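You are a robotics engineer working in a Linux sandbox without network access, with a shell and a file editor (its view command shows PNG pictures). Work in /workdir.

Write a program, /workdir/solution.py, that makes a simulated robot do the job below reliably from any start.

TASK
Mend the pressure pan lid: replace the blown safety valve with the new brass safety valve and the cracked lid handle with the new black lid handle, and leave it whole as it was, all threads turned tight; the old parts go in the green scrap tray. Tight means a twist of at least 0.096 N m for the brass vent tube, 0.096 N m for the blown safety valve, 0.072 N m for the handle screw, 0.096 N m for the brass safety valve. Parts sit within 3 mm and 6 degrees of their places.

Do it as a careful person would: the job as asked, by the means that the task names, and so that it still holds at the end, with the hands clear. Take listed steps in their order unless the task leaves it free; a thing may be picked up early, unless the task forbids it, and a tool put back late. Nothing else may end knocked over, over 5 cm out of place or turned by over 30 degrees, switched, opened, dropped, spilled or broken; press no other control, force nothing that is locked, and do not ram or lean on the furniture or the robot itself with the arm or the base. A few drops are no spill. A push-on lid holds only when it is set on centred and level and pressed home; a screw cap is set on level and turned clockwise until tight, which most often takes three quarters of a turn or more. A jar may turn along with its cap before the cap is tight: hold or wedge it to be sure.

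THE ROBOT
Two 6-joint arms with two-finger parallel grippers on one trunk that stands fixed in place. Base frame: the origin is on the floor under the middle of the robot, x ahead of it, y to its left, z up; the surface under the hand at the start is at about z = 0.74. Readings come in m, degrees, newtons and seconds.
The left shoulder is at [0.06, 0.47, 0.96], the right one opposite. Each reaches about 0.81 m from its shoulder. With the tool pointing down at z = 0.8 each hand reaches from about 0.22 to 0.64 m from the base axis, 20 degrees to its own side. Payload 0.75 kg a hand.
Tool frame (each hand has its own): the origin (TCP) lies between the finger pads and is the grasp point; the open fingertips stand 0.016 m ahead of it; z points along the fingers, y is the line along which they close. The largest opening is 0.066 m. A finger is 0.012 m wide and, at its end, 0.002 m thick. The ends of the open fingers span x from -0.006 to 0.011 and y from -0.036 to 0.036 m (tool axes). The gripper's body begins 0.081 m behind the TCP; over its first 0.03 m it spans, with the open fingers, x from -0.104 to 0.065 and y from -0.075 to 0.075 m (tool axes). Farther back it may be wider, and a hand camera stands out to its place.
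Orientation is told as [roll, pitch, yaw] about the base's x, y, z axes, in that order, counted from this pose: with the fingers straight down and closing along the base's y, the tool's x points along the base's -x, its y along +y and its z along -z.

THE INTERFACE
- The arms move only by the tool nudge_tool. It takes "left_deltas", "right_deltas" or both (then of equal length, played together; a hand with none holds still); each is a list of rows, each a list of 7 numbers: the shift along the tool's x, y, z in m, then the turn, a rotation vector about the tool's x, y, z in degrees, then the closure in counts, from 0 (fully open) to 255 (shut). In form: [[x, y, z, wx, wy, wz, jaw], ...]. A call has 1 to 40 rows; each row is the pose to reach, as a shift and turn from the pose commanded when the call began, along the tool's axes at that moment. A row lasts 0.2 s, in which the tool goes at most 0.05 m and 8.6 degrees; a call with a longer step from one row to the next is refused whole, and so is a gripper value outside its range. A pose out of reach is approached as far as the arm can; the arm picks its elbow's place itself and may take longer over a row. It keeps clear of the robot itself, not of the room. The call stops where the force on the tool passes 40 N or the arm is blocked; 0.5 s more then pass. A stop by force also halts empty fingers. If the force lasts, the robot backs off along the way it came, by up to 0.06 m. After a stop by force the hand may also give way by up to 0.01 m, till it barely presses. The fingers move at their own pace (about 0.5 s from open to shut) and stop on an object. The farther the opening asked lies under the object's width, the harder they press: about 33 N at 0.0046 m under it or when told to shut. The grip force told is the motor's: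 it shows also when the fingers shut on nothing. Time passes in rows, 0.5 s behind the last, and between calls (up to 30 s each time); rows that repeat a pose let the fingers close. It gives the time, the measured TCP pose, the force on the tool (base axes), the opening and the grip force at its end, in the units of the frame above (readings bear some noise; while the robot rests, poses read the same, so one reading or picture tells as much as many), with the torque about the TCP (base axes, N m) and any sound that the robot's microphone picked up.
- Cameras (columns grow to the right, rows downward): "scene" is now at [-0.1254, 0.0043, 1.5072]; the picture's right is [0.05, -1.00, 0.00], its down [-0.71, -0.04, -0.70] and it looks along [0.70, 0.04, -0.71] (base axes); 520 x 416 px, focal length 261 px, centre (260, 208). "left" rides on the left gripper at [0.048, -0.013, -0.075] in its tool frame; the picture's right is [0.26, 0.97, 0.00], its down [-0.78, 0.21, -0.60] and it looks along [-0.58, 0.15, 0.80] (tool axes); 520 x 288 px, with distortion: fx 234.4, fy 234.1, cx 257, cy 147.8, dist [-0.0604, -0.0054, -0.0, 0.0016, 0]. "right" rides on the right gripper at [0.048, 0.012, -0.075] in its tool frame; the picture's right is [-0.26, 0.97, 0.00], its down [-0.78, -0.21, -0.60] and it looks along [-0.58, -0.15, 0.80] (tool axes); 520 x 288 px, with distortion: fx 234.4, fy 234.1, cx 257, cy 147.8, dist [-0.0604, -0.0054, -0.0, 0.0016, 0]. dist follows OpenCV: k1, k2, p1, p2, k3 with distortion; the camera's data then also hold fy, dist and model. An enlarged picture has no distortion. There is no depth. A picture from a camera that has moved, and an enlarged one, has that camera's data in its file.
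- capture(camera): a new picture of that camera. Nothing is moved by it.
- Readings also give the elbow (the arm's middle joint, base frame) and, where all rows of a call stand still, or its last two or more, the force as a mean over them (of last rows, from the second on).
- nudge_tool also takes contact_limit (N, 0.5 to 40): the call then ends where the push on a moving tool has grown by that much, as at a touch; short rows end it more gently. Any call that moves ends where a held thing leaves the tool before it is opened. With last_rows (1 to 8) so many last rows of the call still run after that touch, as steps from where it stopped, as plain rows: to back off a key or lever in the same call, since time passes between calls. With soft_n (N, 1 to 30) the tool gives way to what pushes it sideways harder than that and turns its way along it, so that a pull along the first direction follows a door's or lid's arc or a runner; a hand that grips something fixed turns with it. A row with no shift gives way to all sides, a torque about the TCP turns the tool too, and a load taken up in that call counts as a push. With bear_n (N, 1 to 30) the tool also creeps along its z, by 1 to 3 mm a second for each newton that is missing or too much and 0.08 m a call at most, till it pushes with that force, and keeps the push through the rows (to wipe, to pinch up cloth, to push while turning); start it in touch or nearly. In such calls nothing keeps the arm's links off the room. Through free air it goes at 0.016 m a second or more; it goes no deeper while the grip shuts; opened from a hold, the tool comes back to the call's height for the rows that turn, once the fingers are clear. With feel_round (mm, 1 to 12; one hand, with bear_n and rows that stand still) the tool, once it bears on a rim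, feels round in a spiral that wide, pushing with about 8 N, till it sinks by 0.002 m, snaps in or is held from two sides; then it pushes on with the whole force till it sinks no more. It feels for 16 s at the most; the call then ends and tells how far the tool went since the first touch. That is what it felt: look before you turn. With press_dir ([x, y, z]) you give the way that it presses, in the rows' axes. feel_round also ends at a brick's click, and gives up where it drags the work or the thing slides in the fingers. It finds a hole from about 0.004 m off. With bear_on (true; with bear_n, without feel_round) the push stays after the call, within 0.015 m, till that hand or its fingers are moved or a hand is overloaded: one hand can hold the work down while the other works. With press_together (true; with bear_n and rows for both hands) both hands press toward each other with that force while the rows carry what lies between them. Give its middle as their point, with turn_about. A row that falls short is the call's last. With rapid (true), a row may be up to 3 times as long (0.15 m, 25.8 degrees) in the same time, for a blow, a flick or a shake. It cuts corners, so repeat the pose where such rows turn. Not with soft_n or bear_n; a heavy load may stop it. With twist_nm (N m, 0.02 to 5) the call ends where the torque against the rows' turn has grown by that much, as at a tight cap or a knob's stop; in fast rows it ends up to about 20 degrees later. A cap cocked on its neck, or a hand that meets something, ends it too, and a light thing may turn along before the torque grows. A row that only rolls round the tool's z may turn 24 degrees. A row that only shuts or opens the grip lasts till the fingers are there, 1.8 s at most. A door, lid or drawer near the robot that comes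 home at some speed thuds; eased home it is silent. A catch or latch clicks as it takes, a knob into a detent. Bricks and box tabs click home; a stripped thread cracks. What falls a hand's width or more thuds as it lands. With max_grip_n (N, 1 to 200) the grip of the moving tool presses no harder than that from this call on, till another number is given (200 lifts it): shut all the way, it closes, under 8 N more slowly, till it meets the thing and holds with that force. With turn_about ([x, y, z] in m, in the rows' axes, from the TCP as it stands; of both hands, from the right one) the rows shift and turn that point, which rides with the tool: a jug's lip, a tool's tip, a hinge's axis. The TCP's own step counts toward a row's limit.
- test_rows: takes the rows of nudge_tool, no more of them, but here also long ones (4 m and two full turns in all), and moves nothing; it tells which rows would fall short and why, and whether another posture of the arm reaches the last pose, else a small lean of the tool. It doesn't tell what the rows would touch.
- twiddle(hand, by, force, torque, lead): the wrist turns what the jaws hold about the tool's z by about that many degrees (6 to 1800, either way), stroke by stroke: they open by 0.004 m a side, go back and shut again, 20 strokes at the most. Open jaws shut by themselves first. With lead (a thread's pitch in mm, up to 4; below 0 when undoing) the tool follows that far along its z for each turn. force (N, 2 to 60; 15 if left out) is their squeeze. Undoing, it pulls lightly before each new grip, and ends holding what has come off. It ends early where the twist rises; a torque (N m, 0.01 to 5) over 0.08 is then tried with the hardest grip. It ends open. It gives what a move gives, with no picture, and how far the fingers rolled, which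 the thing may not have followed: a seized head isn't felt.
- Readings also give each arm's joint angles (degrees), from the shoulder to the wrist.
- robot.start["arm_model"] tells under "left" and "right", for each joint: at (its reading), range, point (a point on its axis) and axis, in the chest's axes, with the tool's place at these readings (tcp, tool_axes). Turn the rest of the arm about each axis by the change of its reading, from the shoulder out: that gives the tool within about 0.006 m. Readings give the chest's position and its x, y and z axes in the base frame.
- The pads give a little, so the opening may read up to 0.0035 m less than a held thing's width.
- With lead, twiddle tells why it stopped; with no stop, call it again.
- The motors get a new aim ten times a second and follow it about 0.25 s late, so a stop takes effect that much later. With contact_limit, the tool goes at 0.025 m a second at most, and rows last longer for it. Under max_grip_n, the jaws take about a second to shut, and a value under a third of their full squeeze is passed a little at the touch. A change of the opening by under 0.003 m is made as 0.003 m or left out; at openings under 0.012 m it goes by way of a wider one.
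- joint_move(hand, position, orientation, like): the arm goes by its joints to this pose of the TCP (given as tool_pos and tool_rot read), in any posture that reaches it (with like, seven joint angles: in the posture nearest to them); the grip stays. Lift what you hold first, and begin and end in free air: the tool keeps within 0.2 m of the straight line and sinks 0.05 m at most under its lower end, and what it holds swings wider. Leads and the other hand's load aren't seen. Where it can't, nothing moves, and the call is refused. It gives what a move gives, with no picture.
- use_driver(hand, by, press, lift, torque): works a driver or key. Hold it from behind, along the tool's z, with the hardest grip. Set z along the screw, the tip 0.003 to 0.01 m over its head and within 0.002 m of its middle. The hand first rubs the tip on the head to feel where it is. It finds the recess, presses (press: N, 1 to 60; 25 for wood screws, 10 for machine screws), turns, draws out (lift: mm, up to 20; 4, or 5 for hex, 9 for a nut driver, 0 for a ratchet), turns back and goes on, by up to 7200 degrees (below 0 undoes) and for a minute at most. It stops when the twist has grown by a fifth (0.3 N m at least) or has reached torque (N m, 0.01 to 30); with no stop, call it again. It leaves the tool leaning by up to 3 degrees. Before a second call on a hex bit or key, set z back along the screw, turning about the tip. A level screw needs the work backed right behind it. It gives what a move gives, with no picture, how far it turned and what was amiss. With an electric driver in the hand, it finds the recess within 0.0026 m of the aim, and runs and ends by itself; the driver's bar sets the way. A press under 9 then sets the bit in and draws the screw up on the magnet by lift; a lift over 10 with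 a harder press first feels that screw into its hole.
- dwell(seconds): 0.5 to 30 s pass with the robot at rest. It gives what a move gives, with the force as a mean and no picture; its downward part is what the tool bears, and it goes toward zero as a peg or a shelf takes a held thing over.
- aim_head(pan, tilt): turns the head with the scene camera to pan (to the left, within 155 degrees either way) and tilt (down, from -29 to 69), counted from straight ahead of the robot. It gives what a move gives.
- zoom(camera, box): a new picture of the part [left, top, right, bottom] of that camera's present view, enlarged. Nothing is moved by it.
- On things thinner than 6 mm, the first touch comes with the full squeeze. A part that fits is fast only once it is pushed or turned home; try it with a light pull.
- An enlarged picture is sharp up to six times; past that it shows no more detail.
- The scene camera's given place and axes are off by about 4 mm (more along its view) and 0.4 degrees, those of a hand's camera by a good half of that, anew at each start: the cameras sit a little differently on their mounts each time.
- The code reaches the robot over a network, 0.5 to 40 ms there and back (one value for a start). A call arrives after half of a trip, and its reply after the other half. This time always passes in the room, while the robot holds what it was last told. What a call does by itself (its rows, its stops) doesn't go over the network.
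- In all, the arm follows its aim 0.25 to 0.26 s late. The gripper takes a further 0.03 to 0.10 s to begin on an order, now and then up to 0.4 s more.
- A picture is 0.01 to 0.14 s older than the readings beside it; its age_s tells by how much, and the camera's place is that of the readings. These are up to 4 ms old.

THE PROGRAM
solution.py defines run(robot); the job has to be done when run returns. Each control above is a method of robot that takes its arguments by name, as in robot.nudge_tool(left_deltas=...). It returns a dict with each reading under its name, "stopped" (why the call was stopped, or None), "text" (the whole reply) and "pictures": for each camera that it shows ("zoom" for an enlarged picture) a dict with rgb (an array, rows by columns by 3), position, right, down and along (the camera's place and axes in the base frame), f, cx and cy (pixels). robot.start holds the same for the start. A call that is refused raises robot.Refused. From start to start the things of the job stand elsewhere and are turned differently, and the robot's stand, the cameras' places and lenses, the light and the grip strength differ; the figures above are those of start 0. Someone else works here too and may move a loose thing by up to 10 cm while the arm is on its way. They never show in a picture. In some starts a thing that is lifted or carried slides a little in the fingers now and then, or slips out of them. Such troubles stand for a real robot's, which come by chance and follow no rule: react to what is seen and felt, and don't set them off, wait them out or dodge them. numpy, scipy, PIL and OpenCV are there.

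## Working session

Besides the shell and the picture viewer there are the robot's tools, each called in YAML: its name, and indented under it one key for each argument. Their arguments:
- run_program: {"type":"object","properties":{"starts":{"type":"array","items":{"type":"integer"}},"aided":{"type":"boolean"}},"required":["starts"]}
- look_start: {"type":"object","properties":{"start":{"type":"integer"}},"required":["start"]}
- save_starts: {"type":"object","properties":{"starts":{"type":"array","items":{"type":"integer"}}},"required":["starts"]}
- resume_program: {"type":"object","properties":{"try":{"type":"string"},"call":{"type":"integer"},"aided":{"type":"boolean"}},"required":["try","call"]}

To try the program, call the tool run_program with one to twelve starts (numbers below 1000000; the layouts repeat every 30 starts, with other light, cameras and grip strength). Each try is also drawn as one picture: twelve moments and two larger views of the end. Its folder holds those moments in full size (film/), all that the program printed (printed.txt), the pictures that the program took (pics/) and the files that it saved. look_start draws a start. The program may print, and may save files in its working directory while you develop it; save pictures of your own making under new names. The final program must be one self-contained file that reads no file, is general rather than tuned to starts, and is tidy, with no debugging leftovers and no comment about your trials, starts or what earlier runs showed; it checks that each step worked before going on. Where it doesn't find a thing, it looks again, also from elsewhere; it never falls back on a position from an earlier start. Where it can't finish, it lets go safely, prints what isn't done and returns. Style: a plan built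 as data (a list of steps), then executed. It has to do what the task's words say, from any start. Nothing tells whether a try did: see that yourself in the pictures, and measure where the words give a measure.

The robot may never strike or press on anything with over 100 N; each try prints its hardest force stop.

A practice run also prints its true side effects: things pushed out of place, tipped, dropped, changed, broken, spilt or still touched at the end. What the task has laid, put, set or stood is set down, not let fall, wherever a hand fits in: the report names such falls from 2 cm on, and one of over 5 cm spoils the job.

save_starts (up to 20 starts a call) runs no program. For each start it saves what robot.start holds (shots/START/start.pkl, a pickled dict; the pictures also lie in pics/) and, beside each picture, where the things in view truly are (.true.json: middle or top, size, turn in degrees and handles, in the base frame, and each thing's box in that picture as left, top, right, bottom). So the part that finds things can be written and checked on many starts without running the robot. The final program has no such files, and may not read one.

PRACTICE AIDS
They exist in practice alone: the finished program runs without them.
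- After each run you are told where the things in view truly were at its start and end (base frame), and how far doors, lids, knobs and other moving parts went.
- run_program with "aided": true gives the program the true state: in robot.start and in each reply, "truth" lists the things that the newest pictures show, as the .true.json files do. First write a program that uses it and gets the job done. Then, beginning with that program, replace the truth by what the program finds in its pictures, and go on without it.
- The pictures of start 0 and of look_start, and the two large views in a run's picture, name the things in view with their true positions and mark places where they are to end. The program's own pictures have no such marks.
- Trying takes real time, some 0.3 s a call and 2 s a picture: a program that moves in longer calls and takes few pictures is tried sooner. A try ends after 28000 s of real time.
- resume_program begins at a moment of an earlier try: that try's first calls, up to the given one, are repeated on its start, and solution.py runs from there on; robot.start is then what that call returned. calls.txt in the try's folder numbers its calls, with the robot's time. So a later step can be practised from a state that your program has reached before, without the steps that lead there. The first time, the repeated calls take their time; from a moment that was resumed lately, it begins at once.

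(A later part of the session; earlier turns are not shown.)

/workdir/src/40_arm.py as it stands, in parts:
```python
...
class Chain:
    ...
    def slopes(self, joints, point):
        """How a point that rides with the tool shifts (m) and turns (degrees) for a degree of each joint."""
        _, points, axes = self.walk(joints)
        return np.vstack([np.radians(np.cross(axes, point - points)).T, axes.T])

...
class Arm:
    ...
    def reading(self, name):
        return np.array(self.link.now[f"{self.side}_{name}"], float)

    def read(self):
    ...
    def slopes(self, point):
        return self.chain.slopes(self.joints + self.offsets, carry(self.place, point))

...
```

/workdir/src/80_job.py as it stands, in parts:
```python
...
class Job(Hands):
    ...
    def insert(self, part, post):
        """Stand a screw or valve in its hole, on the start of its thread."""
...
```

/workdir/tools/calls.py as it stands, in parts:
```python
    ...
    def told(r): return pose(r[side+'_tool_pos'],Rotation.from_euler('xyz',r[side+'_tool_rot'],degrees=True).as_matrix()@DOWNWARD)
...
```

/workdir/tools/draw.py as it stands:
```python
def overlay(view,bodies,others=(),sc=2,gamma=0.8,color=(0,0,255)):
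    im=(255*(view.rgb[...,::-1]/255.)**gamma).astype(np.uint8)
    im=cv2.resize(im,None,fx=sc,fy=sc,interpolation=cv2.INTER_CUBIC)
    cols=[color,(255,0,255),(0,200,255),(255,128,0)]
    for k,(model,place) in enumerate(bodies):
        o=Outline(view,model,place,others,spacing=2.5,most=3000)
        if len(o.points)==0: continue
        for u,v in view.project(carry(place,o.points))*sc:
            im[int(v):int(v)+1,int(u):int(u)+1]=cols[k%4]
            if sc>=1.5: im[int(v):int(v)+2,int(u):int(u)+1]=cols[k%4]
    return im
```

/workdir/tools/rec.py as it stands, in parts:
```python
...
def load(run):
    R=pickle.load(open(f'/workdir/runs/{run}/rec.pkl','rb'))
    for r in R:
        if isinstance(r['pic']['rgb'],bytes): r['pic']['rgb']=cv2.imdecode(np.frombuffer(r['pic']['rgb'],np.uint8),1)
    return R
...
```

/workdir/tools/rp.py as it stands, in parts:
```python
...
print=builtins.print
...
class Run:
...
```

View /workdir/view/a.png

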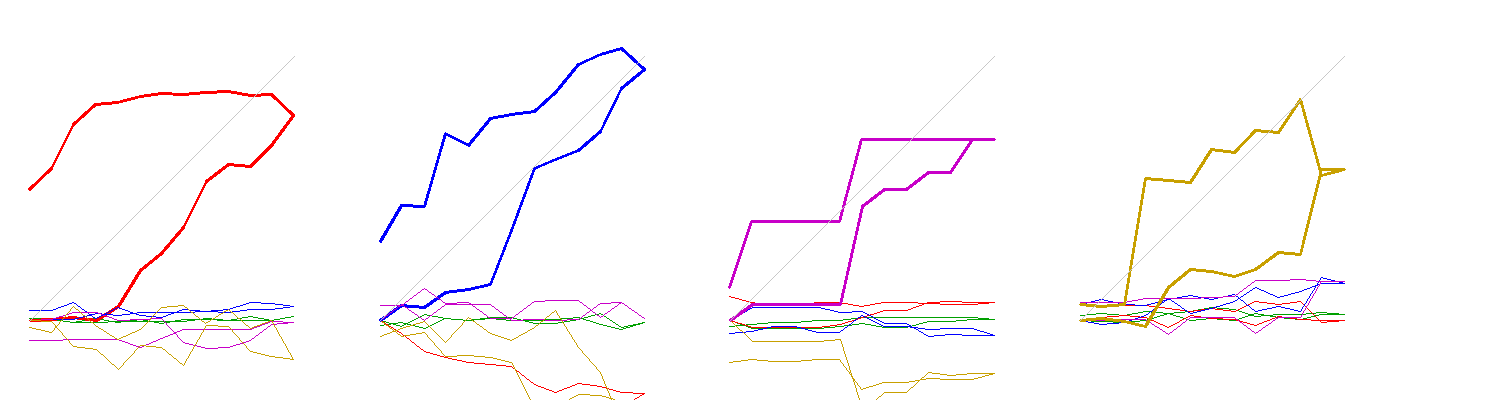

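```bash
cd /workdir && cat > /tmp/a.py <<'E'
import sys; sys.path.insert(0,'/workdir/tools')
from rp import *
np.set_printoptions(precision=2,suppress=True,linewidth=200)
for name in ('025_start1','026_start1'):
  R=Run(name); O=pickle.load(open(f'/workdir/runs/{name}/out.pkl','rb')); arm=R.job.left; C=R.D['calls'][-len(O):]; X=[]
  for o,c in zip(O,C):
    R.job.link.now=c['reply']; arm.read(); J=arm.chain.slopes(arm.joints,arm.told[:3,3]); J[:3]=np.degrees(J[:3])
    tau=-(J.T@np.r_[arm.reading('wrist_force'),arm.reading('torque')]); X.append((o[1]-o[2],tau,o[1],o[2]))
  X=np.array(X); tags=np.array([o[0] for o in O])
  for tag in dict.fromkeys(tags):
    Y=X[tags==tag]; js=[int(tag[-1])] if 'ramp' in tag else (3,4)
    for j in js: print(name,tag,j,'slope %.2f corr %.2f sd lead %.2f sd tau %.3f'%(np.polyfit(Y[:,0,j],Y[:,1,j],1)[0],np.corrcoef(Y[:,0,j],Y[:,1,j])[0,1],Y[:,0,j].std(),Y[:,1,j].std()))
  if name[:3]=='025':
    for tag in ('ramp1','ramp4'):
      Y=X[tags==tag]; j=int(tag[-1]); print(tag); print(np.c_[Y[:,2,j],Y[:,3,:5],Y[:,1,:5]][:18])
E
python3 /tmp/a.py
```

```text
025_start1 plain 3 slope 0.10 corr 0.13 sd lead 0.16 sd tau 0.127
025_start1 plain 4 slope 2.12 corr 0.67 sd lead 0.17 sd tau 0.533
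025_start1 roll 3 slope 0.08 corr 0.09 sd lead 0.13 sd tau 0.122
025_start1 roll 4 slope 1.72 corr 0.48 sd lead 0.17 sd tau 0.598
025_start1 roll2 3 slope -0.12 corr -0.09 sd lead 0.07 sd tau 0.098
025_start1 roll2 4 slope 2.88 corr 0.66 sd lead 0.15 sd tau 0.652
025_start1 slow 3 slope 0.32 corr 0.60 sd lead 0.20 sd tau 0.108
025_start1 slow 4 slope 1.46 corr 0.54 sd lead 0.21 sd tau 0.576
025_start1 back 3 slope 0.10 corr 0.15 sd lead 0.15 sd tau 0.102
025_start1 back 4 slope 2.48 corr 0.86 sd lead 0.20 sd tau 0.590
025_start1 ramp4 4 slope 1.61 corr 0.69 sd lead 0.25 sd tau 0.572
025_start1 ramp3 3 slope 0.12 corr 0.43 sd lead 0.26 sd tau 0.072
025_start1 ramp1 1 slope 1.04 corr 0.66 sd lead 0.46 sd tau 0.731
025_start1 ramp2 2 slope 4.59 corr 0.55 sd lead 0.19 sd tau 1.593
025_start1 ramp0 0 slope 0.33 corr 0.24 sd lead 0.18 sd tau 0.246
ramp1
[[ 0.   -0.06  0.02  0.1   0.36 -0.22  0.05  0.01 -0.23 -0.   -0.1 ]
 [ 0.1  -0.06  0.01  0.09  0.36 -0.21  0.19  0.25  0.11  0.01 -0.05]
 [ 0.2  -0.06  0.01  0.12  0.36 -0.37  0.3   0.9   1.36  0.03  0.52]
 [ 0.3  -0.05  0.01  0.13  0.35 -0.53 -0.34  0.54  1.33 -0.26  0.65]
 [ 0.4  -0.05  0.01  0.17  0.35 -0.71 -0.18  0.66  1.1  -0.16  0.42]
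 [ 0.5  -0.05 -0.    0.23  0.35 -0.76  0.07  1.1   0.88  0.02  0.09]
 [ 0.6  -0.06  0.03  0.22  0.43 -0.71  0.07  0.6   0.58 -0.02  0.11]
 [ 0.7  -0.06  0.07  0.23  0.14 -0.33 -0.12  0.15 -1.5  -0.13 -1.13]
 [ 0.8  -0.06  0.07  0.24  0.14 -0.35 -0.22  0.59 -0.01 -0.15 -0.39]
 [ 0.9  -0.03  0.11  0.31  0.07 -0.38 -0.17  0.6  -0.27 -0.15 -0.57]
 [ 1.   -0.02  0.13  0.33  0.06 -0.71  0.37  1.11  0.82  0.08 -0.01]
 [ 1.1  -0.04  0.16  0.32  0.14 -0.66 -0.21  1.47  1.06 -0.12  0.02]
 [ 1.2  -0.03  0.7   0.31  0.09 -0.25  0.21 -0.44 -2.    0.13 -1.23]
 [ 1.3  -0.03  0.7   0.31  0.09 -0.25  0.1   0.01 -1.65  0.03 -1.2 ]
 [ 1.4  -0.02  0.74  0.32  0.09 -0.31 -0.51 -0.27 -1.53 -0.2  -1.1 ]
 [ 1.5  -0.01  0.76  0.3   0.08 -0.59  0.26  1.37  0.9   0.11 -0.04]
 [ 1.4  -0.03  0.8   0.26  0.16 -0.53  0.04  0.47 -0.14  0.02 -0.32]
 [ 1.3  -0.    0.83  0.24  0.09 -0.46 -0.04 -0.04 -1.38  0.04 -0.92]]
ramp4
[[ 0.    0.04 -0.09  0.3   0.06 -0.6   0.07 -0.46 -1.05 -0.03 -0.49]
 [ 0.1   0.07 -0.04  0.22 -0.02 -0.49  0.16  0.06  0.13 -0.03  0.17]
 [ 0.2   0.07 -0.04  0.22 -0.02 -0.49 -0.49 -0.08 -0.16 -0.26  0.01]
 [ 0.3   0.07 -0.04  0.22 -0.02 -0.49 -0.22  0.27  0.11 -0.17  0.03]
 [ 0.4   0.04 -0.04  0.22 -0.   -0.07  0.35  0.01 -0.43  0.13 -0.22]
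 [ 0.5   0.04 -0.04  0.22 -0.   -0.07  0.06 -0.46 -0.66 -0.01 -0.18]
 [ 0.6   0.04 -0.05  0.21 -0.   -0.05 -0.1   0.59  0.32 -0.09  0.07]
 [ 0.7   0.04 -0.05  0.21 -0.   -0.05 -0.01  0.05  0.33 -0.03  0.29]
 [ 0.8   0.04 -0.04  0.22 -0.   -0.07 -0.02 -0.49 -0.34 -0.03 -0.01]
 [ 0.9   0.03 -0.04  0.2   0.01  0.52 -0.03 -0.44 -1.37 -0.1  -0.74]
 [ 1.    0.03 -0.04  0.2   0.01  0.52 -0.    0.36  0.58 -0.05  0.31]
 [ 1.1   0.03 -0.04  0.2   0.01  0.52 -0.2  -0.25  0.11 -0.15  0.22]
 [ 1.2   0.01 -0.03  0.21  0.16  0.5  -0.03  0.14  0.74  0.06  0.54]
 [ 1.3   0.01 -0.06  0.25  0.16  0.48 -0.13  0.1   0.56  0.03  0.44]
 [ 1.4  -0.   -0.07  0.29  0.16  0.46 -0.01  0.43  1.    0.06  0.63]
 [ 1.5   0.02  0.03  0.11  0.1   1.03  0.23 -0.4  -0.99  0.04 -0.46]
 [ 1.4   0.02  0.03  0.11  0.1   1.03  0.15 -0.44 -1.1   0.03 -0.55]
 [ 1.3   0.02 -0.03  0.19  0.1   1.01  0.27 -1.34 -2.66  0.1  -1.33]]
026_start1 flush 3 slope 0.24 corr 0.19 sd lead 0.09 sd tau 0.119
026_start1 flush 4 slope 3.18 corr 0.83 sd lead 0.13 sd tau 0.493
026_start1 joint 3 slope 0.23 corr 0.38 sd lead 0.19 sd tau 0.115
026_start1 joint 4 slope 1.07 corr 0.50 sd lead 0.16 sd tau 0.352
026_start1 ramp4 4 slope 1.38 corr 0.72 sd lead 0.28 sd tau 0.541
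026_start1 ramp3 3 slope 0.28 corr 0.53 sd lead 0.20 sd tau 0.107
026_start1 ramp1 1 slope 0.98 corr 0.85 sd lead 0.73 sd tau 0.837
026_start1 ramp2 2 slope 6.47 corr 0.91 sd lead 0.25 sd tau 1.754
```

```bash
cd /workdir && cat > /tmp/a.py <<'E'
import pickle,numpy as np
np.set_printoptions(precision=2,suppress=True,linewidth=200)
for name,tags in (('025',('plain','roll','roll2')),('026',('flush','joint'))):
  O=pickle.load(open(f'/workdir/runs/{name}_start1/out.pkl','rb'))
  for tag in tags:
    R=np.array([(o[1],(o[2]+o[3])/2) for o in O if o[0]==tag])
    for j in (3,4):
      best=[]
      for w in np.arange(0,0.4,0.02):
        for b in np.arange(-0.6,0.6,0.02):
          pred=np.clip(R[:-1,1,j],R[1:,0,j]+b-w,R[1:,0,j]+b+w); best.append((np.sqrt(((pred-R[1:,1,j])**2).mean()),w,b))
      print(tag,j,np.array(min(best)))
    if tag in('flush',): print(np.c_[R[:,0,4],R[:,1,4]].T)
E
python3 /tmp/a.py
```

```text
plain 3 [0.11 0.14 0.18]
plain 4 [ 0.14  0.1  -0.3 ]
roll 3 [0.1  0.04 0.14]
roll 4 [ 0.15  0.1  -0.32]
roll2 3 [0.07 0.04 0.1 ]
roll2 4 [ 0.15  0.02 -0.36]
flush 3 [0.07 0.06 0.18]
flush 4 [ 0.13  0.02 -0.1 ]
[[-0.03 -0.    0.08  0.27 -0.06 -0.04 -0.08 -0.22 -0.25  0.03  0.32  0.34  0.29  0.03  0.07  0.01  0.13  0.18  0.12  0.42  0.67  0.71  0.5   0.83  0.95  0.5   0.54  0.52  0.57  0.31]
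 [ 0.01 -0.19 -0.21  0.25 -0.22 -0.17 -0.41 -0.41 -0.33 -0.13  0.26  0.39  0.23  0.03 -0.14 -0.29 -0.2   0.39 -0.04  0.37  0.49  0.63  0.52  0.78  0.82  0.59  0.4   0.36  0.65  0.36]]
joint 3 [0.08 0.22 0.02]
joint 4 [0.08 0.2  0.02]
```

```bash
cd /workdir && ls -la . src exp tools runs | head -120 && wc -l src/*.py
```

```text
.:
total 156
drwxr-xr-x 13 agent agent  4096 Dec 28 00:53 .
drwxr-xr-x 22 root  root   4096 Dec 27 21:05 ..
drwxr-xr-x  2 agent agent  4096 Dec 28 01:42 exp
drwxr-xr-x  2 agent agent  4096 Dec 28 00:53 exp_old
-rwxr-xr-x  1 agent agent   118 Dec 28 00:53 mk.sh
drwxr-xr-x  2 agent agent  4096 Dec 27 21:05 pics
-rwxr-xr-x  1 agent agent   596 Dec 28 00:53 res.sh
drwxr-xr-x 50 agent agent  4096 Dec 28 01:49 runs
drwxr-xr-x 22 agent agent  4096 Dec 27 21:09 shots
-rw-r--r--  1 agent agent 96631 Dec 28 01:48 solution.py
drwxr-xr-x  2 agent agent  4096 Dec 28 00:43 src
drwxr-xr-x  2 agent agent  4096 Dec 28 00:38 src_old
drwxr-xr-x  3 agent agent  4096 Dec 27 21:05 start0
drwxr-xr-x  2 agent agent  4096 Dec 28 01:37 tools
drwxr-xr-x  2 agent agent  4096 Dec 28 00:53 tools_old
drwxr-xr-x  2 agent agent  4096 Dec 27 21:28 view

exp:
total 32
drwxr-xr-x  2 agent agent 4096 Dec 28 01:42 .
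drwxr-xr-x 13 agent agent 4096 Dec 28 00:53 ..
-rw-r--r--  1 agent agent 9162 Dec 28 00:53 dev.py
-rw-r--r--  1 agent agent 1599 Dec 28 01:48 e1.py
-rw-r--r--  1 agent agent   53 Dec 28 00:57 opt.py
-rw-r--r--  1 agent agent 2504 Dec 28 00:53 truth.py

runs:
total 200
drwxr-xr-x 50 agent agent 4096 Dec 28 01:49 .
drwxr-xr-x 13 agent agent 4096 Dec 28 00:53 ..
drwxr-xr-x  3 agent agent 4096 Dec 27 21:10 002_start1
drwxr-xr-x  4 agent agent 4096 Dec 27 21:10 003_start0
drwxr-xr-x  4 agent agent 4096 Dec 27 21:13 004_start1
drwxr-xr-x  4 agent agent 4096 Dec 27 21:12 004_start10
drwxr-xr-x  4 agent agent 4096 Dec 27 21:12 004_start11
drwxr-xr-x  4 agent agent 4096 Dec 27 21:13 004_start13
drwxr-xr-x  4 agent agent 4096 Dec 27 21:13 004_start19
drwxr-xr-x  4 agent agent 4096 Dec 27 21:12 004_start2
drwxr-xr-x  4 agent agent 4096 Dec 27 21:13 004_start3
drwxr-xr-x  4 agent agent 4096 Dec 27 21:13 004_start4
drwxr-xr-x  4 agent agent 4096 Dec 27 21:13 004_start5
drwxr-xr-x  4 agent agent 4096 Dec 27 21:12 004_start7
drwxr-xr-x  4 agent agent 4096 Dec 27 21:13 004_start8
drwxr-xr-x  4 agent agent 4096 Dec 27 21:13 004_start9
drwxr-xr-x  4 agent agent 4096 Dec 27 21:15 005_start0
drwxr-xr-x  4 agent agent 4096 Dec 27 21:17 006_start0
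drwxr-xr-x  4 agent agent 4096 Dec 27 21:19 007_start0
drwxr-xr-x  4 agent agent 4096 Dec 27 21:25 008_start0
drwxr-xr-x  4 agent agent 4096 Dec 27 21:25 008_start5
drwxr-xr-x  4 agent agent 4096 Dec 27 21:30 009_start5
drwxr-xr-x  4 agent agent 4096 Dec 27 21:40 010_start5
drwxr-xr-x  4 agent agent 4096 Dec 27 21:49 011_start5
drwxr-xr-x  4 agent agent 4096 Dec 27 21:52 012_start0
drwxr-xr-x  4 agent agent 4096 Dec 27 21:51 012_start1
drwxr-xr-x  4 agent agent 4096 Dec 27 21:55 012_start5
drwxr-xr-x  4 agent agent 4096 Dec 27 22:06 013_start5
drwxr-xr-x  4 agent agent 4096 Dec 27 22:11 014_start0
drwxr-xr-x  4 agent agent 4096 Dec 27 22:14 014_start1
drwxr-xr-x  4 agent agent 4096 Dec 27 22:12 014_start5
drwxr-xr-x  4 agent agent 4096 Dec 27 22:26 015_start13
drwxr-xr-x  4 agent agent 4096 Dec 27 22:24 015_start5
drwxr-xr-x  4 agent agent 4096 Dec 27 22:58 016_start0
drwxr-xr-x  4 agent agent 4096 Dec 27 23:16 017_start5
drwxr-xr-x  4 agent agent 4096 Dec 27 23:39 018_start5
drwxr-xr-x  4 agent agent 4096 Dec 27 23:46 019_start5
drwxr-xr-x  4 agent agent 4096 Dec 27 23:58 020_start5
drwxr-xr-x  4 agent agent 4096 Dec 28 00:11 021_start5
drwxr-xr-x  4 agent agent 4096 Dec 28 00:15 022_start5
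drwxr-xr-x  4 agent agent 4096 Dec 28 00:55 023_start1
drwxr-xr-x  4 agent agent 4096 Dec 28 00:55 023_start9
drwxr-xr-x  4 agent agent 4096 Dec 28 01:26 024_start0
drwxr-xr-x  4 agent agent 4096 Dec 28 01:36 024_start1
drwxr-xr-x  4 agent agent 4096 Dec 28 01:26 024_start11
drwxr-xr-x  4 agent agent 4096 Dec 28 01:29 024_start2
drwxr-xr-x  4 agent agent 4096 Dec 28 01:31 024_start5
drwxr-xr-x  4 agent agent 4096 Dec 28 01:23 024_start7
drwxr-xr-x  4 agent agent 4096 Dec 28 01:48 025_start1
drwxr-xr-x  4 agent agent 4096 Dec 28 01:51 026_start1

src:
total 112
drwxr-xr-x  2 agent agent  4096 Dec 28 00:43 .
drwxr-xr-x 13 agent agent  4096 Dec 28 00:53 ..
-rw-r--r--  1 agent agent  7394 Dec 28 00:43 10_geom.py
-rw-r--r--  1 agent agent 13680 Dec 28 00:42 20_vision.py
-rw-r--r--  1 agent agent  4240 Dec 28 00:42 30_models.py
-rw-r--r--  1 agent agent 19092 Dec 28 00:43 40_arm.py
-rw-r--r--  1 agent agent  5094 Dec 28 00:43 50_things.py
-rw-r--r--  1 agent agent 10155 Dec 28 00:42 60_bench.py
-rw-r--r--  1 agent agent 13494 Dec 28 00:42 70_handling.py
-rw-r--r--  1 agent agent 10069 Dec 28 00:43 80_job.py
-rw-r--r--  1 agent agent  2652 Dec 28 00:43 90_plan.py

tools:
total 56
drwxr-xr-x  2 agent agent 4096 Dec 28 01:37 .
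drwxr-xr-x 13 agent agent 4096 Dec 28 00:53 ..
-rw-r--r--  1 agent agent  367 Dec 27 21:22 base.py
-rw-r--r--  1 agent agent 3144 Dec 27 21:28 bundle.py
-rw-r--r--  1 agent agent 1408 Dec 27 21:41 calls.py
-rw-r--r--  1 agent agent  602 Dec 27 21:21 draw.py
-rw-r--r--  1 agent agent  711 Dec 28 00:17 layouts.py
-rwxr-xr-x  1 agent agent  270 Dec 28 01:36 lg.sh
-rw-r--r--  1 agent agent  278 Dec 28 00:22 m5.pkl
-rw-r--r--  1 agent agent 4449 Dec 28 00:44 mock.py
-rw-r--r--  1 agent agent  886 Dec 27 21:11 mont.py
-rw-r--r--  1 agent agent 1012 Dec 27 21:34 rec.py
-rw-r--r--  1 agent agent 2010 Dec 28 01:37 rp.py
  204 src/10_geom.py
  255 src/20_vision.py
   69 src/30_models.py
  394 src/40_arm.py
  107 src/50_things.py
  181 src/60_bench.py
  258 src/70_handling.py
  213 src/80_job.py
   55 src/90_plan.py
 1736 total
```

```bash
cd /workdir && cat src/10_geom.py src/20_vision.py
```

```text
from collections import Counter, namedtuple
from copy import copy
from itertools import product

import cv2
import numpy as np
from scipy.spatial import ConvexHull
from scipy.spatial.transform import Rotation

MM = 0.001
TABLE = 0.74
UP = np.array([0.0, 0.0, 1.0])
DOWNWARD = np.diag([-1.0, 1.0, -1.0])


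# ---------------------------------------------------------------- poses (4 x 4 matrices)

def turn(degrees):
    """Rotation matrix of a rotation vector in degrees."""
    return cv2.Rodrigues(np.radians(np.asarray(degrees, float)))[0]


def turn_of(rot):
    """Rotation vector in degrees of a rotation matrix."""
    axis = np.array([rot[2, 1] - rot[1, 2], rot[0, 2] - rot[2, 0], rot[1, 0] - rot[0, 1]]) / 2
    sine, cosine = np.sqrt(axis @ axis), (np.trace(rot) - 1) / 2
    if sine < 1e-6 and cosine < 0:
        return Rotation.from_matrix(rot).as_rotvec(degrees=True)
    return axis * np.degrees(np.arctan2(sine, cosine) / sine if sine > 0 else 1.0)


def pose(pos=(0, 0, 0), rot=None):
    out = np.eye(4)
    out[:3, 3] = pos
    if rot is not None:
        out[:3, :3] = rot
    return out


def shift(x=0.0, y=0.0, z=0.0):
    return pose((x, y, z))


def spin(degrees):
    return pose(rot=turn((0, 0, degrees)))


def flat(x, y, z, yaw):
    return pose((x, y, z), turn((0, 0, yaw)))


def inv(a):
    return pose(-a[:3, :3].T @ a[:3, 3], a[:3, :3].T)


def carry(a, points):
    return np.asarray(points, float) @ a[:3, :3].T + a[:3, 3]


def yaw_of(a):
    return float(np.degrees(np.arctan2(a[1, 0], a[0, 0])))


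def wrap(degrees, period=360.0):
    return (degrees + period / 2) % period - period / 2


def unit(v):
    v = np.asarray(v, float)
    return v / np.maximum(np.linalg.norm(v, axis=-1, keepdims=True), 1e-12)


def angle_between(a, b):
    return float(np.degrees(np.arccos(np.clip(unit(a) @ unit(b), -1, 1))))


def align(a, b):
    """The least rotation that takes direction a to direction b."""
    axis = np.cross(unit(a), unit(b))
    if np.linalg.norm(axis) < 1e-9:
        axis = np.cross(unit(a), (0.6, 0.8, 0.01))
    return turn(unit(axis) * angle_between(a, b))


def twist(step, about):
    """The motion of a shift (m) and a turn (degrees) about a point."""
    rot = turn(step[3:])
    return pose(about - rot @ about + step[:3], rot)


def twist_of(motion, about):
    return np.r_[carry(motion, about) - about, turn_of(motion[:3, :3])]


# ---------------------------------------------------------------- shapes (given in mm)

class Solid:
    """A convex body. Its outline counts as an edge, and so does every fold sharper than `fold`.
    One without weight isn't looked for; one that doesn't block is hollow."""

    def __init__(self, points, fold=28.0, weight=1.0, blocks=True):
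        self.points = np.asarray(points, float) * MM
        self.weight, self.blocks = weight, blocks
        hull = ConvexHull(self.points)
        face, corner = np.nonzero(hull.neighbors > np.arange(len(hull.neighbors))[:, None])
        other = hull.neighbors[face, corner]
        normals = hull.equations[:, :3]
        bend = np.degrees(np.arccos(np.clip((normals[face] * normals[other]).sum(1), -1, 1)))
        real = bend > 0.05
        face, corner, other = face[real], corner[real], other[real]
        self.starts = self.points[hull.simplices[face, (corner + 1) % 3]]
        self.ends = self.points[hull.simplices[face, (corner + 2) % 3]]
        self.sides = hull.equations[face], hull.equations[other]
        self.sharp = bend[real] > fold
        self.planes = hull.equations[np.unique(hull.equations.round(6), axis=0, return_index=True)[1]]
        self.middle = (self.points.min(0) + self.points.max(0)) / 2
        self.radius = np.linalg.norm(self.points - self.middle, axis=1).max()

    def moved(self, by):
        other, back = copy(self), inv(by)
        for name in ("points", "starts", "ends", "middle"):
            setattr(other, name, carry(by, getattr(self, name)))
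        other.sides, other.planes = [side @ back for side in self.sides], self.planes @ back
        return other

    def edges(self, eye):
        first, second = (side[:, :3] @ eye + side[:, 3] > 0 for side in self.sides)
        seen = (first != second) | (first & self.sharp)
        return self.starts[seen], self.ends[seen]

    def hides(self, eye, points, margin):
        rays = points - eye
        way = unit(rays)
        near = np.linalg.norm(np.cross(way, self.middle - eye), axis=1) < self.radius + abs(margin)
        out = np.zeros(len(points), bool)
        if near.any():
            slope = rays[near] @ self.planes[:, :3].T
            slope[np.abs(slope) < 1e-12] = 1e-12
            at = -(self.planes[:, :3] @ eye + self.planes[:, 3] - margin) / slope
            enter = np.where(slope < 0, at, 0.0).max(1)
            out[near] = enter < np.where(slope > 0, at, 1.0).min(1)
        return out

    def depth(self, points):
        """How far each point lies outside (at least), or inside where negative."""
        return (points @ self.planes[:, :3].T + self.planes[:, 3]).max(1)


class Ring:
    """A circle drawn on a surface that faces up, such as the rim of a hole."""

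    blocks = False

    def __init__(self, x, y, z, radius, weight=1.0):
        self.points = np.array(circle(radius, z, x, y, 64)) * MM
        self.normal, self.weight = UP, weight

    def moved(self, by):
        other = copy(self)
        other.points, other.normal = carry(by, self.points), by[:3, :3] @ self.normal
        return other

    def edges(self, eye):
        keep = slice(None) if (eye - self.points[0]) @ self.normal > 0 else slice(0)
        return self.points[keep], np.roll(self.points, 1, 0)[keep]


def circle(radius, z, x=0.0, y=0.0, n=48):
    return [(x + radius * np.cos(a), y + radius * np.sin(a), z) for a in np.arange(n) * 2 * np.pi / n]


def lathe(profile, x=0.0, y=0.0, n=48, **options):
    return Solid([p for radius, z in profile for p in circle(radius, z, x, y, n)], **options)


def box(x0, x1, half_y, z0, z1, y=0.0, **options):
    return Solid([(x, y + side, z) for x in (x0, x1) for side in (-half_y, half_y) for z in (z0, z1)], **options)


def rounded(corners, radius, **options):
    """The hull of balls round the given points: only its outline shows."""
    ball = [(radius * np.cos(e) * np.cos(a), radius * np.cos(e) * np.sin(a), radius * np.sin(e))
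            for e in np.radians(np.arange(-90, 91, 30)) for a in np.radians(np.arange(0, 360, 30))]
    return Solid((np.array(corners, float)[:, None] + ball).reshape(-1, 3), fold=180.0, **options)


def moved(model, by):
    return [part.moved(by) for part in model]


def samples(model, step):
    """Points along the edges of a model, about a step apart."""
    points = np.vstack([np.linspace(a, b, int(np.linalg.norm(b - a) / step * 2) + 2)
                        for part in model if part.blocks for a, b in zip(part.starts, part.ends)])
    return points[np.unique((points / step).round(), axis=0, return_index=True)[1]]


def clearance(solids, points, most):
    """How far the points stay from the solids and the table, up to `most`."""
    least, low, high = min(most, points[:, 2].min() - TABLE), points.min(0) - most, points.max(0) + most
    for solid in solids:
        if (solid.middle + solid.radius > low).all() and (solid.middle - solid.radius < high).all():
            least = min(least, solid.depth(points).min())
    return least


# ---------------------------------------------------------------- pictures and edge fitting

GOOD, FAIR = 0.55, 0.35


class View:
    """One picture with the pose of its camera in the frame that the models are placed in."""

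    def __init__(self, picture, camera=None):
        self.rgb = np.asarray(picture["rgb"])
        self.height, self.width = self.rgb.shape[:2]
        axes = np.array([picture["right"], picture["down"], picture["along"]], float).T
        u, _, v = np.linalg.svd(axes)
        self.camera = pose(picture["position"], u @ v) if camera is None else camera
        self.focal = np.array([picture["f"], picture.get("fy") or picture["f"]], float)
        self.centre = np.array([picture["cx"], picture["cy"]], float)
        dist = picture.get("dist")
        self.dist = np.zeros(5) if dist is None else np.asarray(dist, float)
        self.smooth = cv2.GaussianBlur(self.rgb.astype(np.float32), (0, 0), 0.8)

    @property
    def eye(self):
        return self.camera[:3, 3]

    def bend(self, xy):
        k1, k2, p1, p2, k3 = self.dist
        x, y = xy[..., 0], xy[..., 1]
        r2 = np.minimum(x * x + y * y, 3.0)
        gain = 1 + r2 * (k1 + r2 * (k2 + r2 * k3))
        return np.stack([x * gain + 2 * p1 * x * y + p2 * (r2 + 2 * x * x),
                         y * gain + p1 * (r2 + 2 * y * y) + 2 * p2 * x * y], -1)

    def project(self, points):
        local = (np.asarray(points, float) - self.eye) @ self.camera[:3, :3]
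        return self.bend(local[..., :2] / np.maximum(local[..., 2:], 1e-4)) * self.focal + self.centre

    def rays(self, pixels):
        seen = (np.asarray(pixels, float) - self.centre) / self.focal
        xy = seen.copy()
        for _ in range(8):
            xy += seen - self.bend(xy)
        return np.concatenate([xy, np.ones_like(xy[..., :1])], -1) @ self.camera[:3, :3].T

    def at_height(self, pixels, z):
        rays = self.rays(pixels)
        return self.eye + rays * (z - self.eye[2]) / np.minimum(rays[..., 2:], -1e-6)

    def scale(self, point):
        """Pixels per metre at a point."""
        return self.focal[0] / max((point - self.eye) @ self.camera[:3, 2], 0.01)

    def inside(self, pixels, margin=0.0):
        return ((pixels > margin) & (pixels < np.array([self.width, self.height]) - margin)).all(-1)

    def from_above(self, middle, half, grain):
        """The same picture as a camera here that looks straight down shows it, round a point."""
        focal, size = (self.eye[2] - middle[2]) / grain, int(2 * half / grain)
        centre = size / 2 + (middle - self.eye)[[1, 0]] / grain
        data = dict(position=self.eye, right=(0, -1, 0), down=(-1, 0, 0), along=-UP, f=focal, cx=centre[0], cy=centre[1])
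        grid = np.stack(np.meshgrid(np.arange(size), np.arange(size)), -1) + 0.5
        points = View(dict(data, rgb=self.rgb)).at_height(grid, middle[2])
        return View(dict(data, rgb=self.read(self.rgb, self.project(points))))

    def read(self, image, pixels):
        where = (np.asarray(pixels) - 0.5).astype(np.float32)
        return cv2.remap(image, where[..., 0], where[..., 1], cv2.INTER_LINEAR, borderMode=cv2.BORDER_REPLICATE)


class Outline:
    """Points on those edges of a placed model that a view shows, in the model's frame."""

    def __init__(self, view, model, place, others=(), spacing=4.0, most=700):
        eye = carry(inv(place), view.eye)
        starts, ends, weights = [], [], []
        for part in model:
            if part.weight > 0:
                a, b = part.edges(eye)
                starts.append(a), ends.append(b), weights.append(np.full(len(a), part.weight))
        starts, ends, weights = (np.concatenate(x) for x in (starts, ends, weights))
        a, b = view.project(carry(place, starts)), view.project(carry(place, ends))
        size = np.array([view.width, view.height])
        outside = (np.maximum(a, b) < 0).any(1) | (np.minimum(a, b) > size).any(1)
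        lengths = np.where(outside, 0.0, np.minimum(np.linalg.norm(b - a, axis=1), 2000.0))
        total = np.cumsum(lengths)
        marks = np.arange(0.5, total[-1] if len(total) else 0.0, max(spacing, lengths.sum() / (2 * most)))
        edge = np.searchsorted(total, marks)
        along = (1 - (total[edge] - marks) / lengths[edge])[:, None]
        points = starts[edge] + along * (ends - starts)[edge]
        keep = view.inside(view.project(carry(place, points)), 3)
        keep &= ~hidden(view.eye, carry(place, points), [(model, place)], -0.12 * MM)
        for other, where, margin in others:
            keep &= ~hidden(view.eye, carry(place, points), [(other, where)], margin)
        self.view = view
        self.points, self.weights = points[keep], weights[edge][keep]
        self.tangents = unit((ends - starts)[edge][keep])

    def in_picture(self, place):
        pixels = self.view.project(carry(place, self.points))
        along = unit(self.view.project(carry(place, self.points + 1e-4 * self.tangents)) - pixels)
        return pixels, along, along[:, ::-1] * (1, -1)

    def match(self, place, spread):
        """For each point the likeliest edge near it: where it is, its normal and how clear it is."""
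        reach = int(np.clip(2.5 * spread, 3, 40)) + 2
        pixels, along, across = self.in_picture(place)
        line = pixels[:, None] + across[:, None] * np.arange(-reach - 1, reach + 2)[:, None]
        colour = sum(self.view.read(self.view.smooth, line + step * along[:, None]) for step in (-1.5, 0, 1.5)) / 3
        strength, steep = (np.sqrt(((x[:, 2:] - x[:, :-2]) ** 2).mean(2)) for x in (tone_of(colour), colour))
        strength *= self.view.inside(line[:, 1:-1], 1)
        mid, before, after = strength[:, 3:-3], strength[:, 2:-4], strength[:, 4:-2]
        clear = np.clip(mid - 0.025, 0, None) / (mid + 0.06) * (mid >= before) * (mid > after)
        best = (clear * np.exp(-0.5 * (np.arange(3 - reach, reach - 2) / spread) ** 2)).argmax(1)
        rows, top = np.arange(len(pixels)), best + 3
        for _ in range(2):
            top = top - 1 + np.stack([steep[rows, top + k] for k in (-1, 0, 1)]).argmax(0)
        before, mid, after = (steep[rows, top + k] for k in (-1, 0, 1))
        offsets = top - reach + np.clip(0.5 * (after - before) / np.maximum(2 * mid - before - after, 1e-6), -0.5, 0.5)
        return pixels + across * offsets[:, None], across, clear[rows, best]


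def tone_of(colour):
    return np.log(colour + 22)


def hidden(eye, points, bodies, margin):
    out = np.zeros(len(points), bool)
    for model, place in bodies:
        back = inv(place)
        local_eye, local = carry(back, eye), carry(back, points)
        for part in model:
            if part.blocks and len(points):
                out |= part.hides(local_eye, local, margin)
    return out


class Fit:
    """A model's fitted place. `score` is the share of its edges that the pictures confirm, and `doubt`
    the covariance of the place, along and round its own axes at the point `about`."""

    def __init__(self, place, score=0.0, count=0, about=None, doubt=None):
        self.place, self.score, self.count, self.about, self.doubt = place, score, count, about, doubt


def doubts(shift_by, turn_by, axes=np.eye(3)):
    """The covariance of a place that is unsure along (m) and round (degrees) three axes."""
    both = np.kron(np.eye(2), axes)
    return both @ np.diag(np.r_[np.broadcast_to(shift_by, 3), np.broadcast_to(turn_by, 3)] ** 2 + 1e-12) @ both.T


def fit(views, model, place, doubt, about=(0, 0, 0), others=(), start=2.0 * MM, expected=None):
    """Slide a model onto its edges. `doubt` is how far it may stray from `expected`, along and round its
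    own axes at the point `about`; `start` is how far off its edges may be at first."""
    about, slack = np.asarray(about, float), np.linalg.cholesky(doubt)
    expected = place if expected is None else expected
    probes = np.diag([1e-5] * 3 + [1e-2] * 3)
    outlines = []
    for step, share in enumerate((1, 1, 0.7, 0.5, 0.35, 0.25, 0.15, 0.1, 0.05, 0, 0)):
        if step % 4 == 0:
            outlines = [o for o in (Outline(v, model or v.model, place, others) for v in views) if len(o.points) > 3]
        if not outlines:
            return Fit(place, about=about, doubt=doubt)
        slopes, misses, weights, spreads, worths = [], [], [], [], []
        for outline in outlines:
            scale = outline.view.scale(carry(place, about))
            spread = max(share * start * scale, 1.0, 0.2 * MM * scale)
            goal, across, clear = outline.match(place, spread)
            pixels = outline.view.project(carry(place, outline.points))
            nudged = [outline.view.project(carry(place @ twist(p, about), outline.points)) for p in probes]
            slopes.append(np.stack([((n - pixels) * across).sum(1) for n in nudged], 1) / probes.diagonal())
            misses.append(((goal - pixels) * across).sum(1))
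            weights.append(clear * outline.weights)
            spreads.append(np.full(len(clear), spread))
            worths.append(np.full(len(clear), min(0.15, 50 / len(clear))))
        slope, miss, weight, spread, worth = (np.concatenate(x) for x in (slopes, misses, weights, spreads, worths))
        strayed = np.linalg.solve(slack, twist_of(inv(expected) @ place, about))
        move, scaled = np.zeros(6), slope @ slack
        for _ in range(4):
            trust = worth * weight / (spread ** 2 * 0.5 + (miss - slope @ move) ** 2)
            left = np.linalg.inv(scaled.T @ (scaled * trust[:, None]) + np.eye(6))
            move = slack @ left @ (scaled.T @ (trust * miss) - strayed)
        place = place @ twist(move, about)
    full = np.concatenate([o.weights for o in outlines])
    score = (np.minimum(weight * 2, full) * (np.abs(miss - slope @ move) < 1.2 * spread)).sum() / full.sum()
    return Fit(place, float(score), len(miss), about, slack @ left @ slack.T)


def responses(view, shrink):
    """For eight directions, how clearly an edge runs across each at every pixel of the shrunk picture."""
    small = cv2.resize(tone_of(view.smooth), None, fx=1 / shrink, fy=1 / shrink, interpolation=cv2.INTER_AREA)
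    gx, gy = (cv2.Sobel(small, cv2.CV_32F, dx, 1 - dx) / 4 for dx in (1, 0))
    xx, xy, yy = (gx * gx).mean(2), (gx * gy).mean(2), (gy * gy).mean(2)
    strength = np.sqrt(xx + yy)
    clear = np.clip(strength - 0.02, 0, None) / (strength + 0.07)
    maps = []
    for a in np.arange(8) * np.pi / 8:
        share = (xx * np.cos(a) ** 2 + xy * np.sin(2 * a) + yy * np.sin(a) ** 2) / (xx + yy + 1e-9)
        maps.append((clear * (share ** 3 - 0.3)).astype(np.float32))
    return maps


def seek(view, model, places, reach, about=(0, 0, 0), others=(), grain=0.8 * MM, keep=3, level=False):
    """Slide the outline of each trial place across the picture by up to `reach`; gives the best places."""
    scale = view.scale(carry(places[0], about))
    shrink = max(1, int(round(grain * scale)))
    span = int(np.ceil(reach * scale / shrink))
    maps = [np.pad(m, span + 1) for m in responses(view, shrink)]
    found = []
    for place in places:
        outline = Outline(view, model, place, others, spacing=max(3.0, 1.5 * shrink), most=250)
        if len(outline.points) < 8:
            continue
        pixels, _, across = outline.in_picture(place)
        bins = np.round(np.arctan2(across[:, 1], across[:, 0]) * 8 / np.pi).astype(int) % 8
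        total = np.zeros((2 * span + 1,) * 2, np.float32)
        for (u, v), k, weight in zip((pixels / shrink).astype(int) + 1, bins, outline.weights):
            total += weight * maps[k][v:v + 2 * span + 1, u:u + 2 * span + 1]
        total /= outline.weights.sum()
        for _ in range(keep):
            v, u = np.unravel_index(total.argmax(), total.shape)
            point = carry(place, about)
            pixel = view.project(point) + (np.array([u, v]) - span) * shrink
            there = (view.at_height(pixel, point[2]) if level
                     else view.eye + view.rays(pixel) * view.focal[0] / view.scale(point))
            found.append((float(total[v, u]), pose(there - point) @ place))
            total[max(v - 2, 0):v + 3, max(u - 2, 0):u + 3] = -1
    return sorted(found, key=lambda f: -f[0])[:keep]


def find(views, model, place, doubt, about, others):
    """Seek a model as far round a place as the doubt allows, then fit it."""
    spread = np.sqrt(np.diag(doubt))
    reach = float(np.clip(3 * spread[:3].max(), 3 * MM, 35 * MM))
    shown = views[0].height / views[0].scale(carry(place, about))
    size = min(max(np.abs(part.points - about).max() for part in model), shown / 2)
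    grain = max(reach / 14, np.radians(spread[3:].max()) * size / 12, 0.3 * MM)
    pitch = np.degrees(2.5 * grain / size)
    turns = [np.zeros(3)] + [np.eye(3)[axis] * sign * k * pitch for axis in range(3) for sign in (-1, 1)
                             for k in range(1, 1 + int(2.5 * spread[3 + axis] / pitch))]
    trials = [place @ twist(np.r_[0, 0, 0, t], about) for t in turns]
    starts = [place] + [p for _, p in seek(views[0], model, trials, reach, about, others, grain, keep=2)]
    fits = [fit(views, model, start, doubt, about, others, min(4 * grain, 0.15 * size), place) for start in starts]
    return max(fits, key=lambda f: f.score)


def find_any(views, model, place, guesses, about, others):
    """`find` with ever wider doubts, till the fit is good. Gives the best fit and which doubt led to it."""
    fits = []
    for doubt in guesses:
        fits.append(find(views, model, place, doubt, about, others))
        if fits[-1].score > GOOD:
            break
    which = int(np.argmax([seen.score - 0.04 * k for k, seen in enumerate(fits)]))
    return fits[which], which
```

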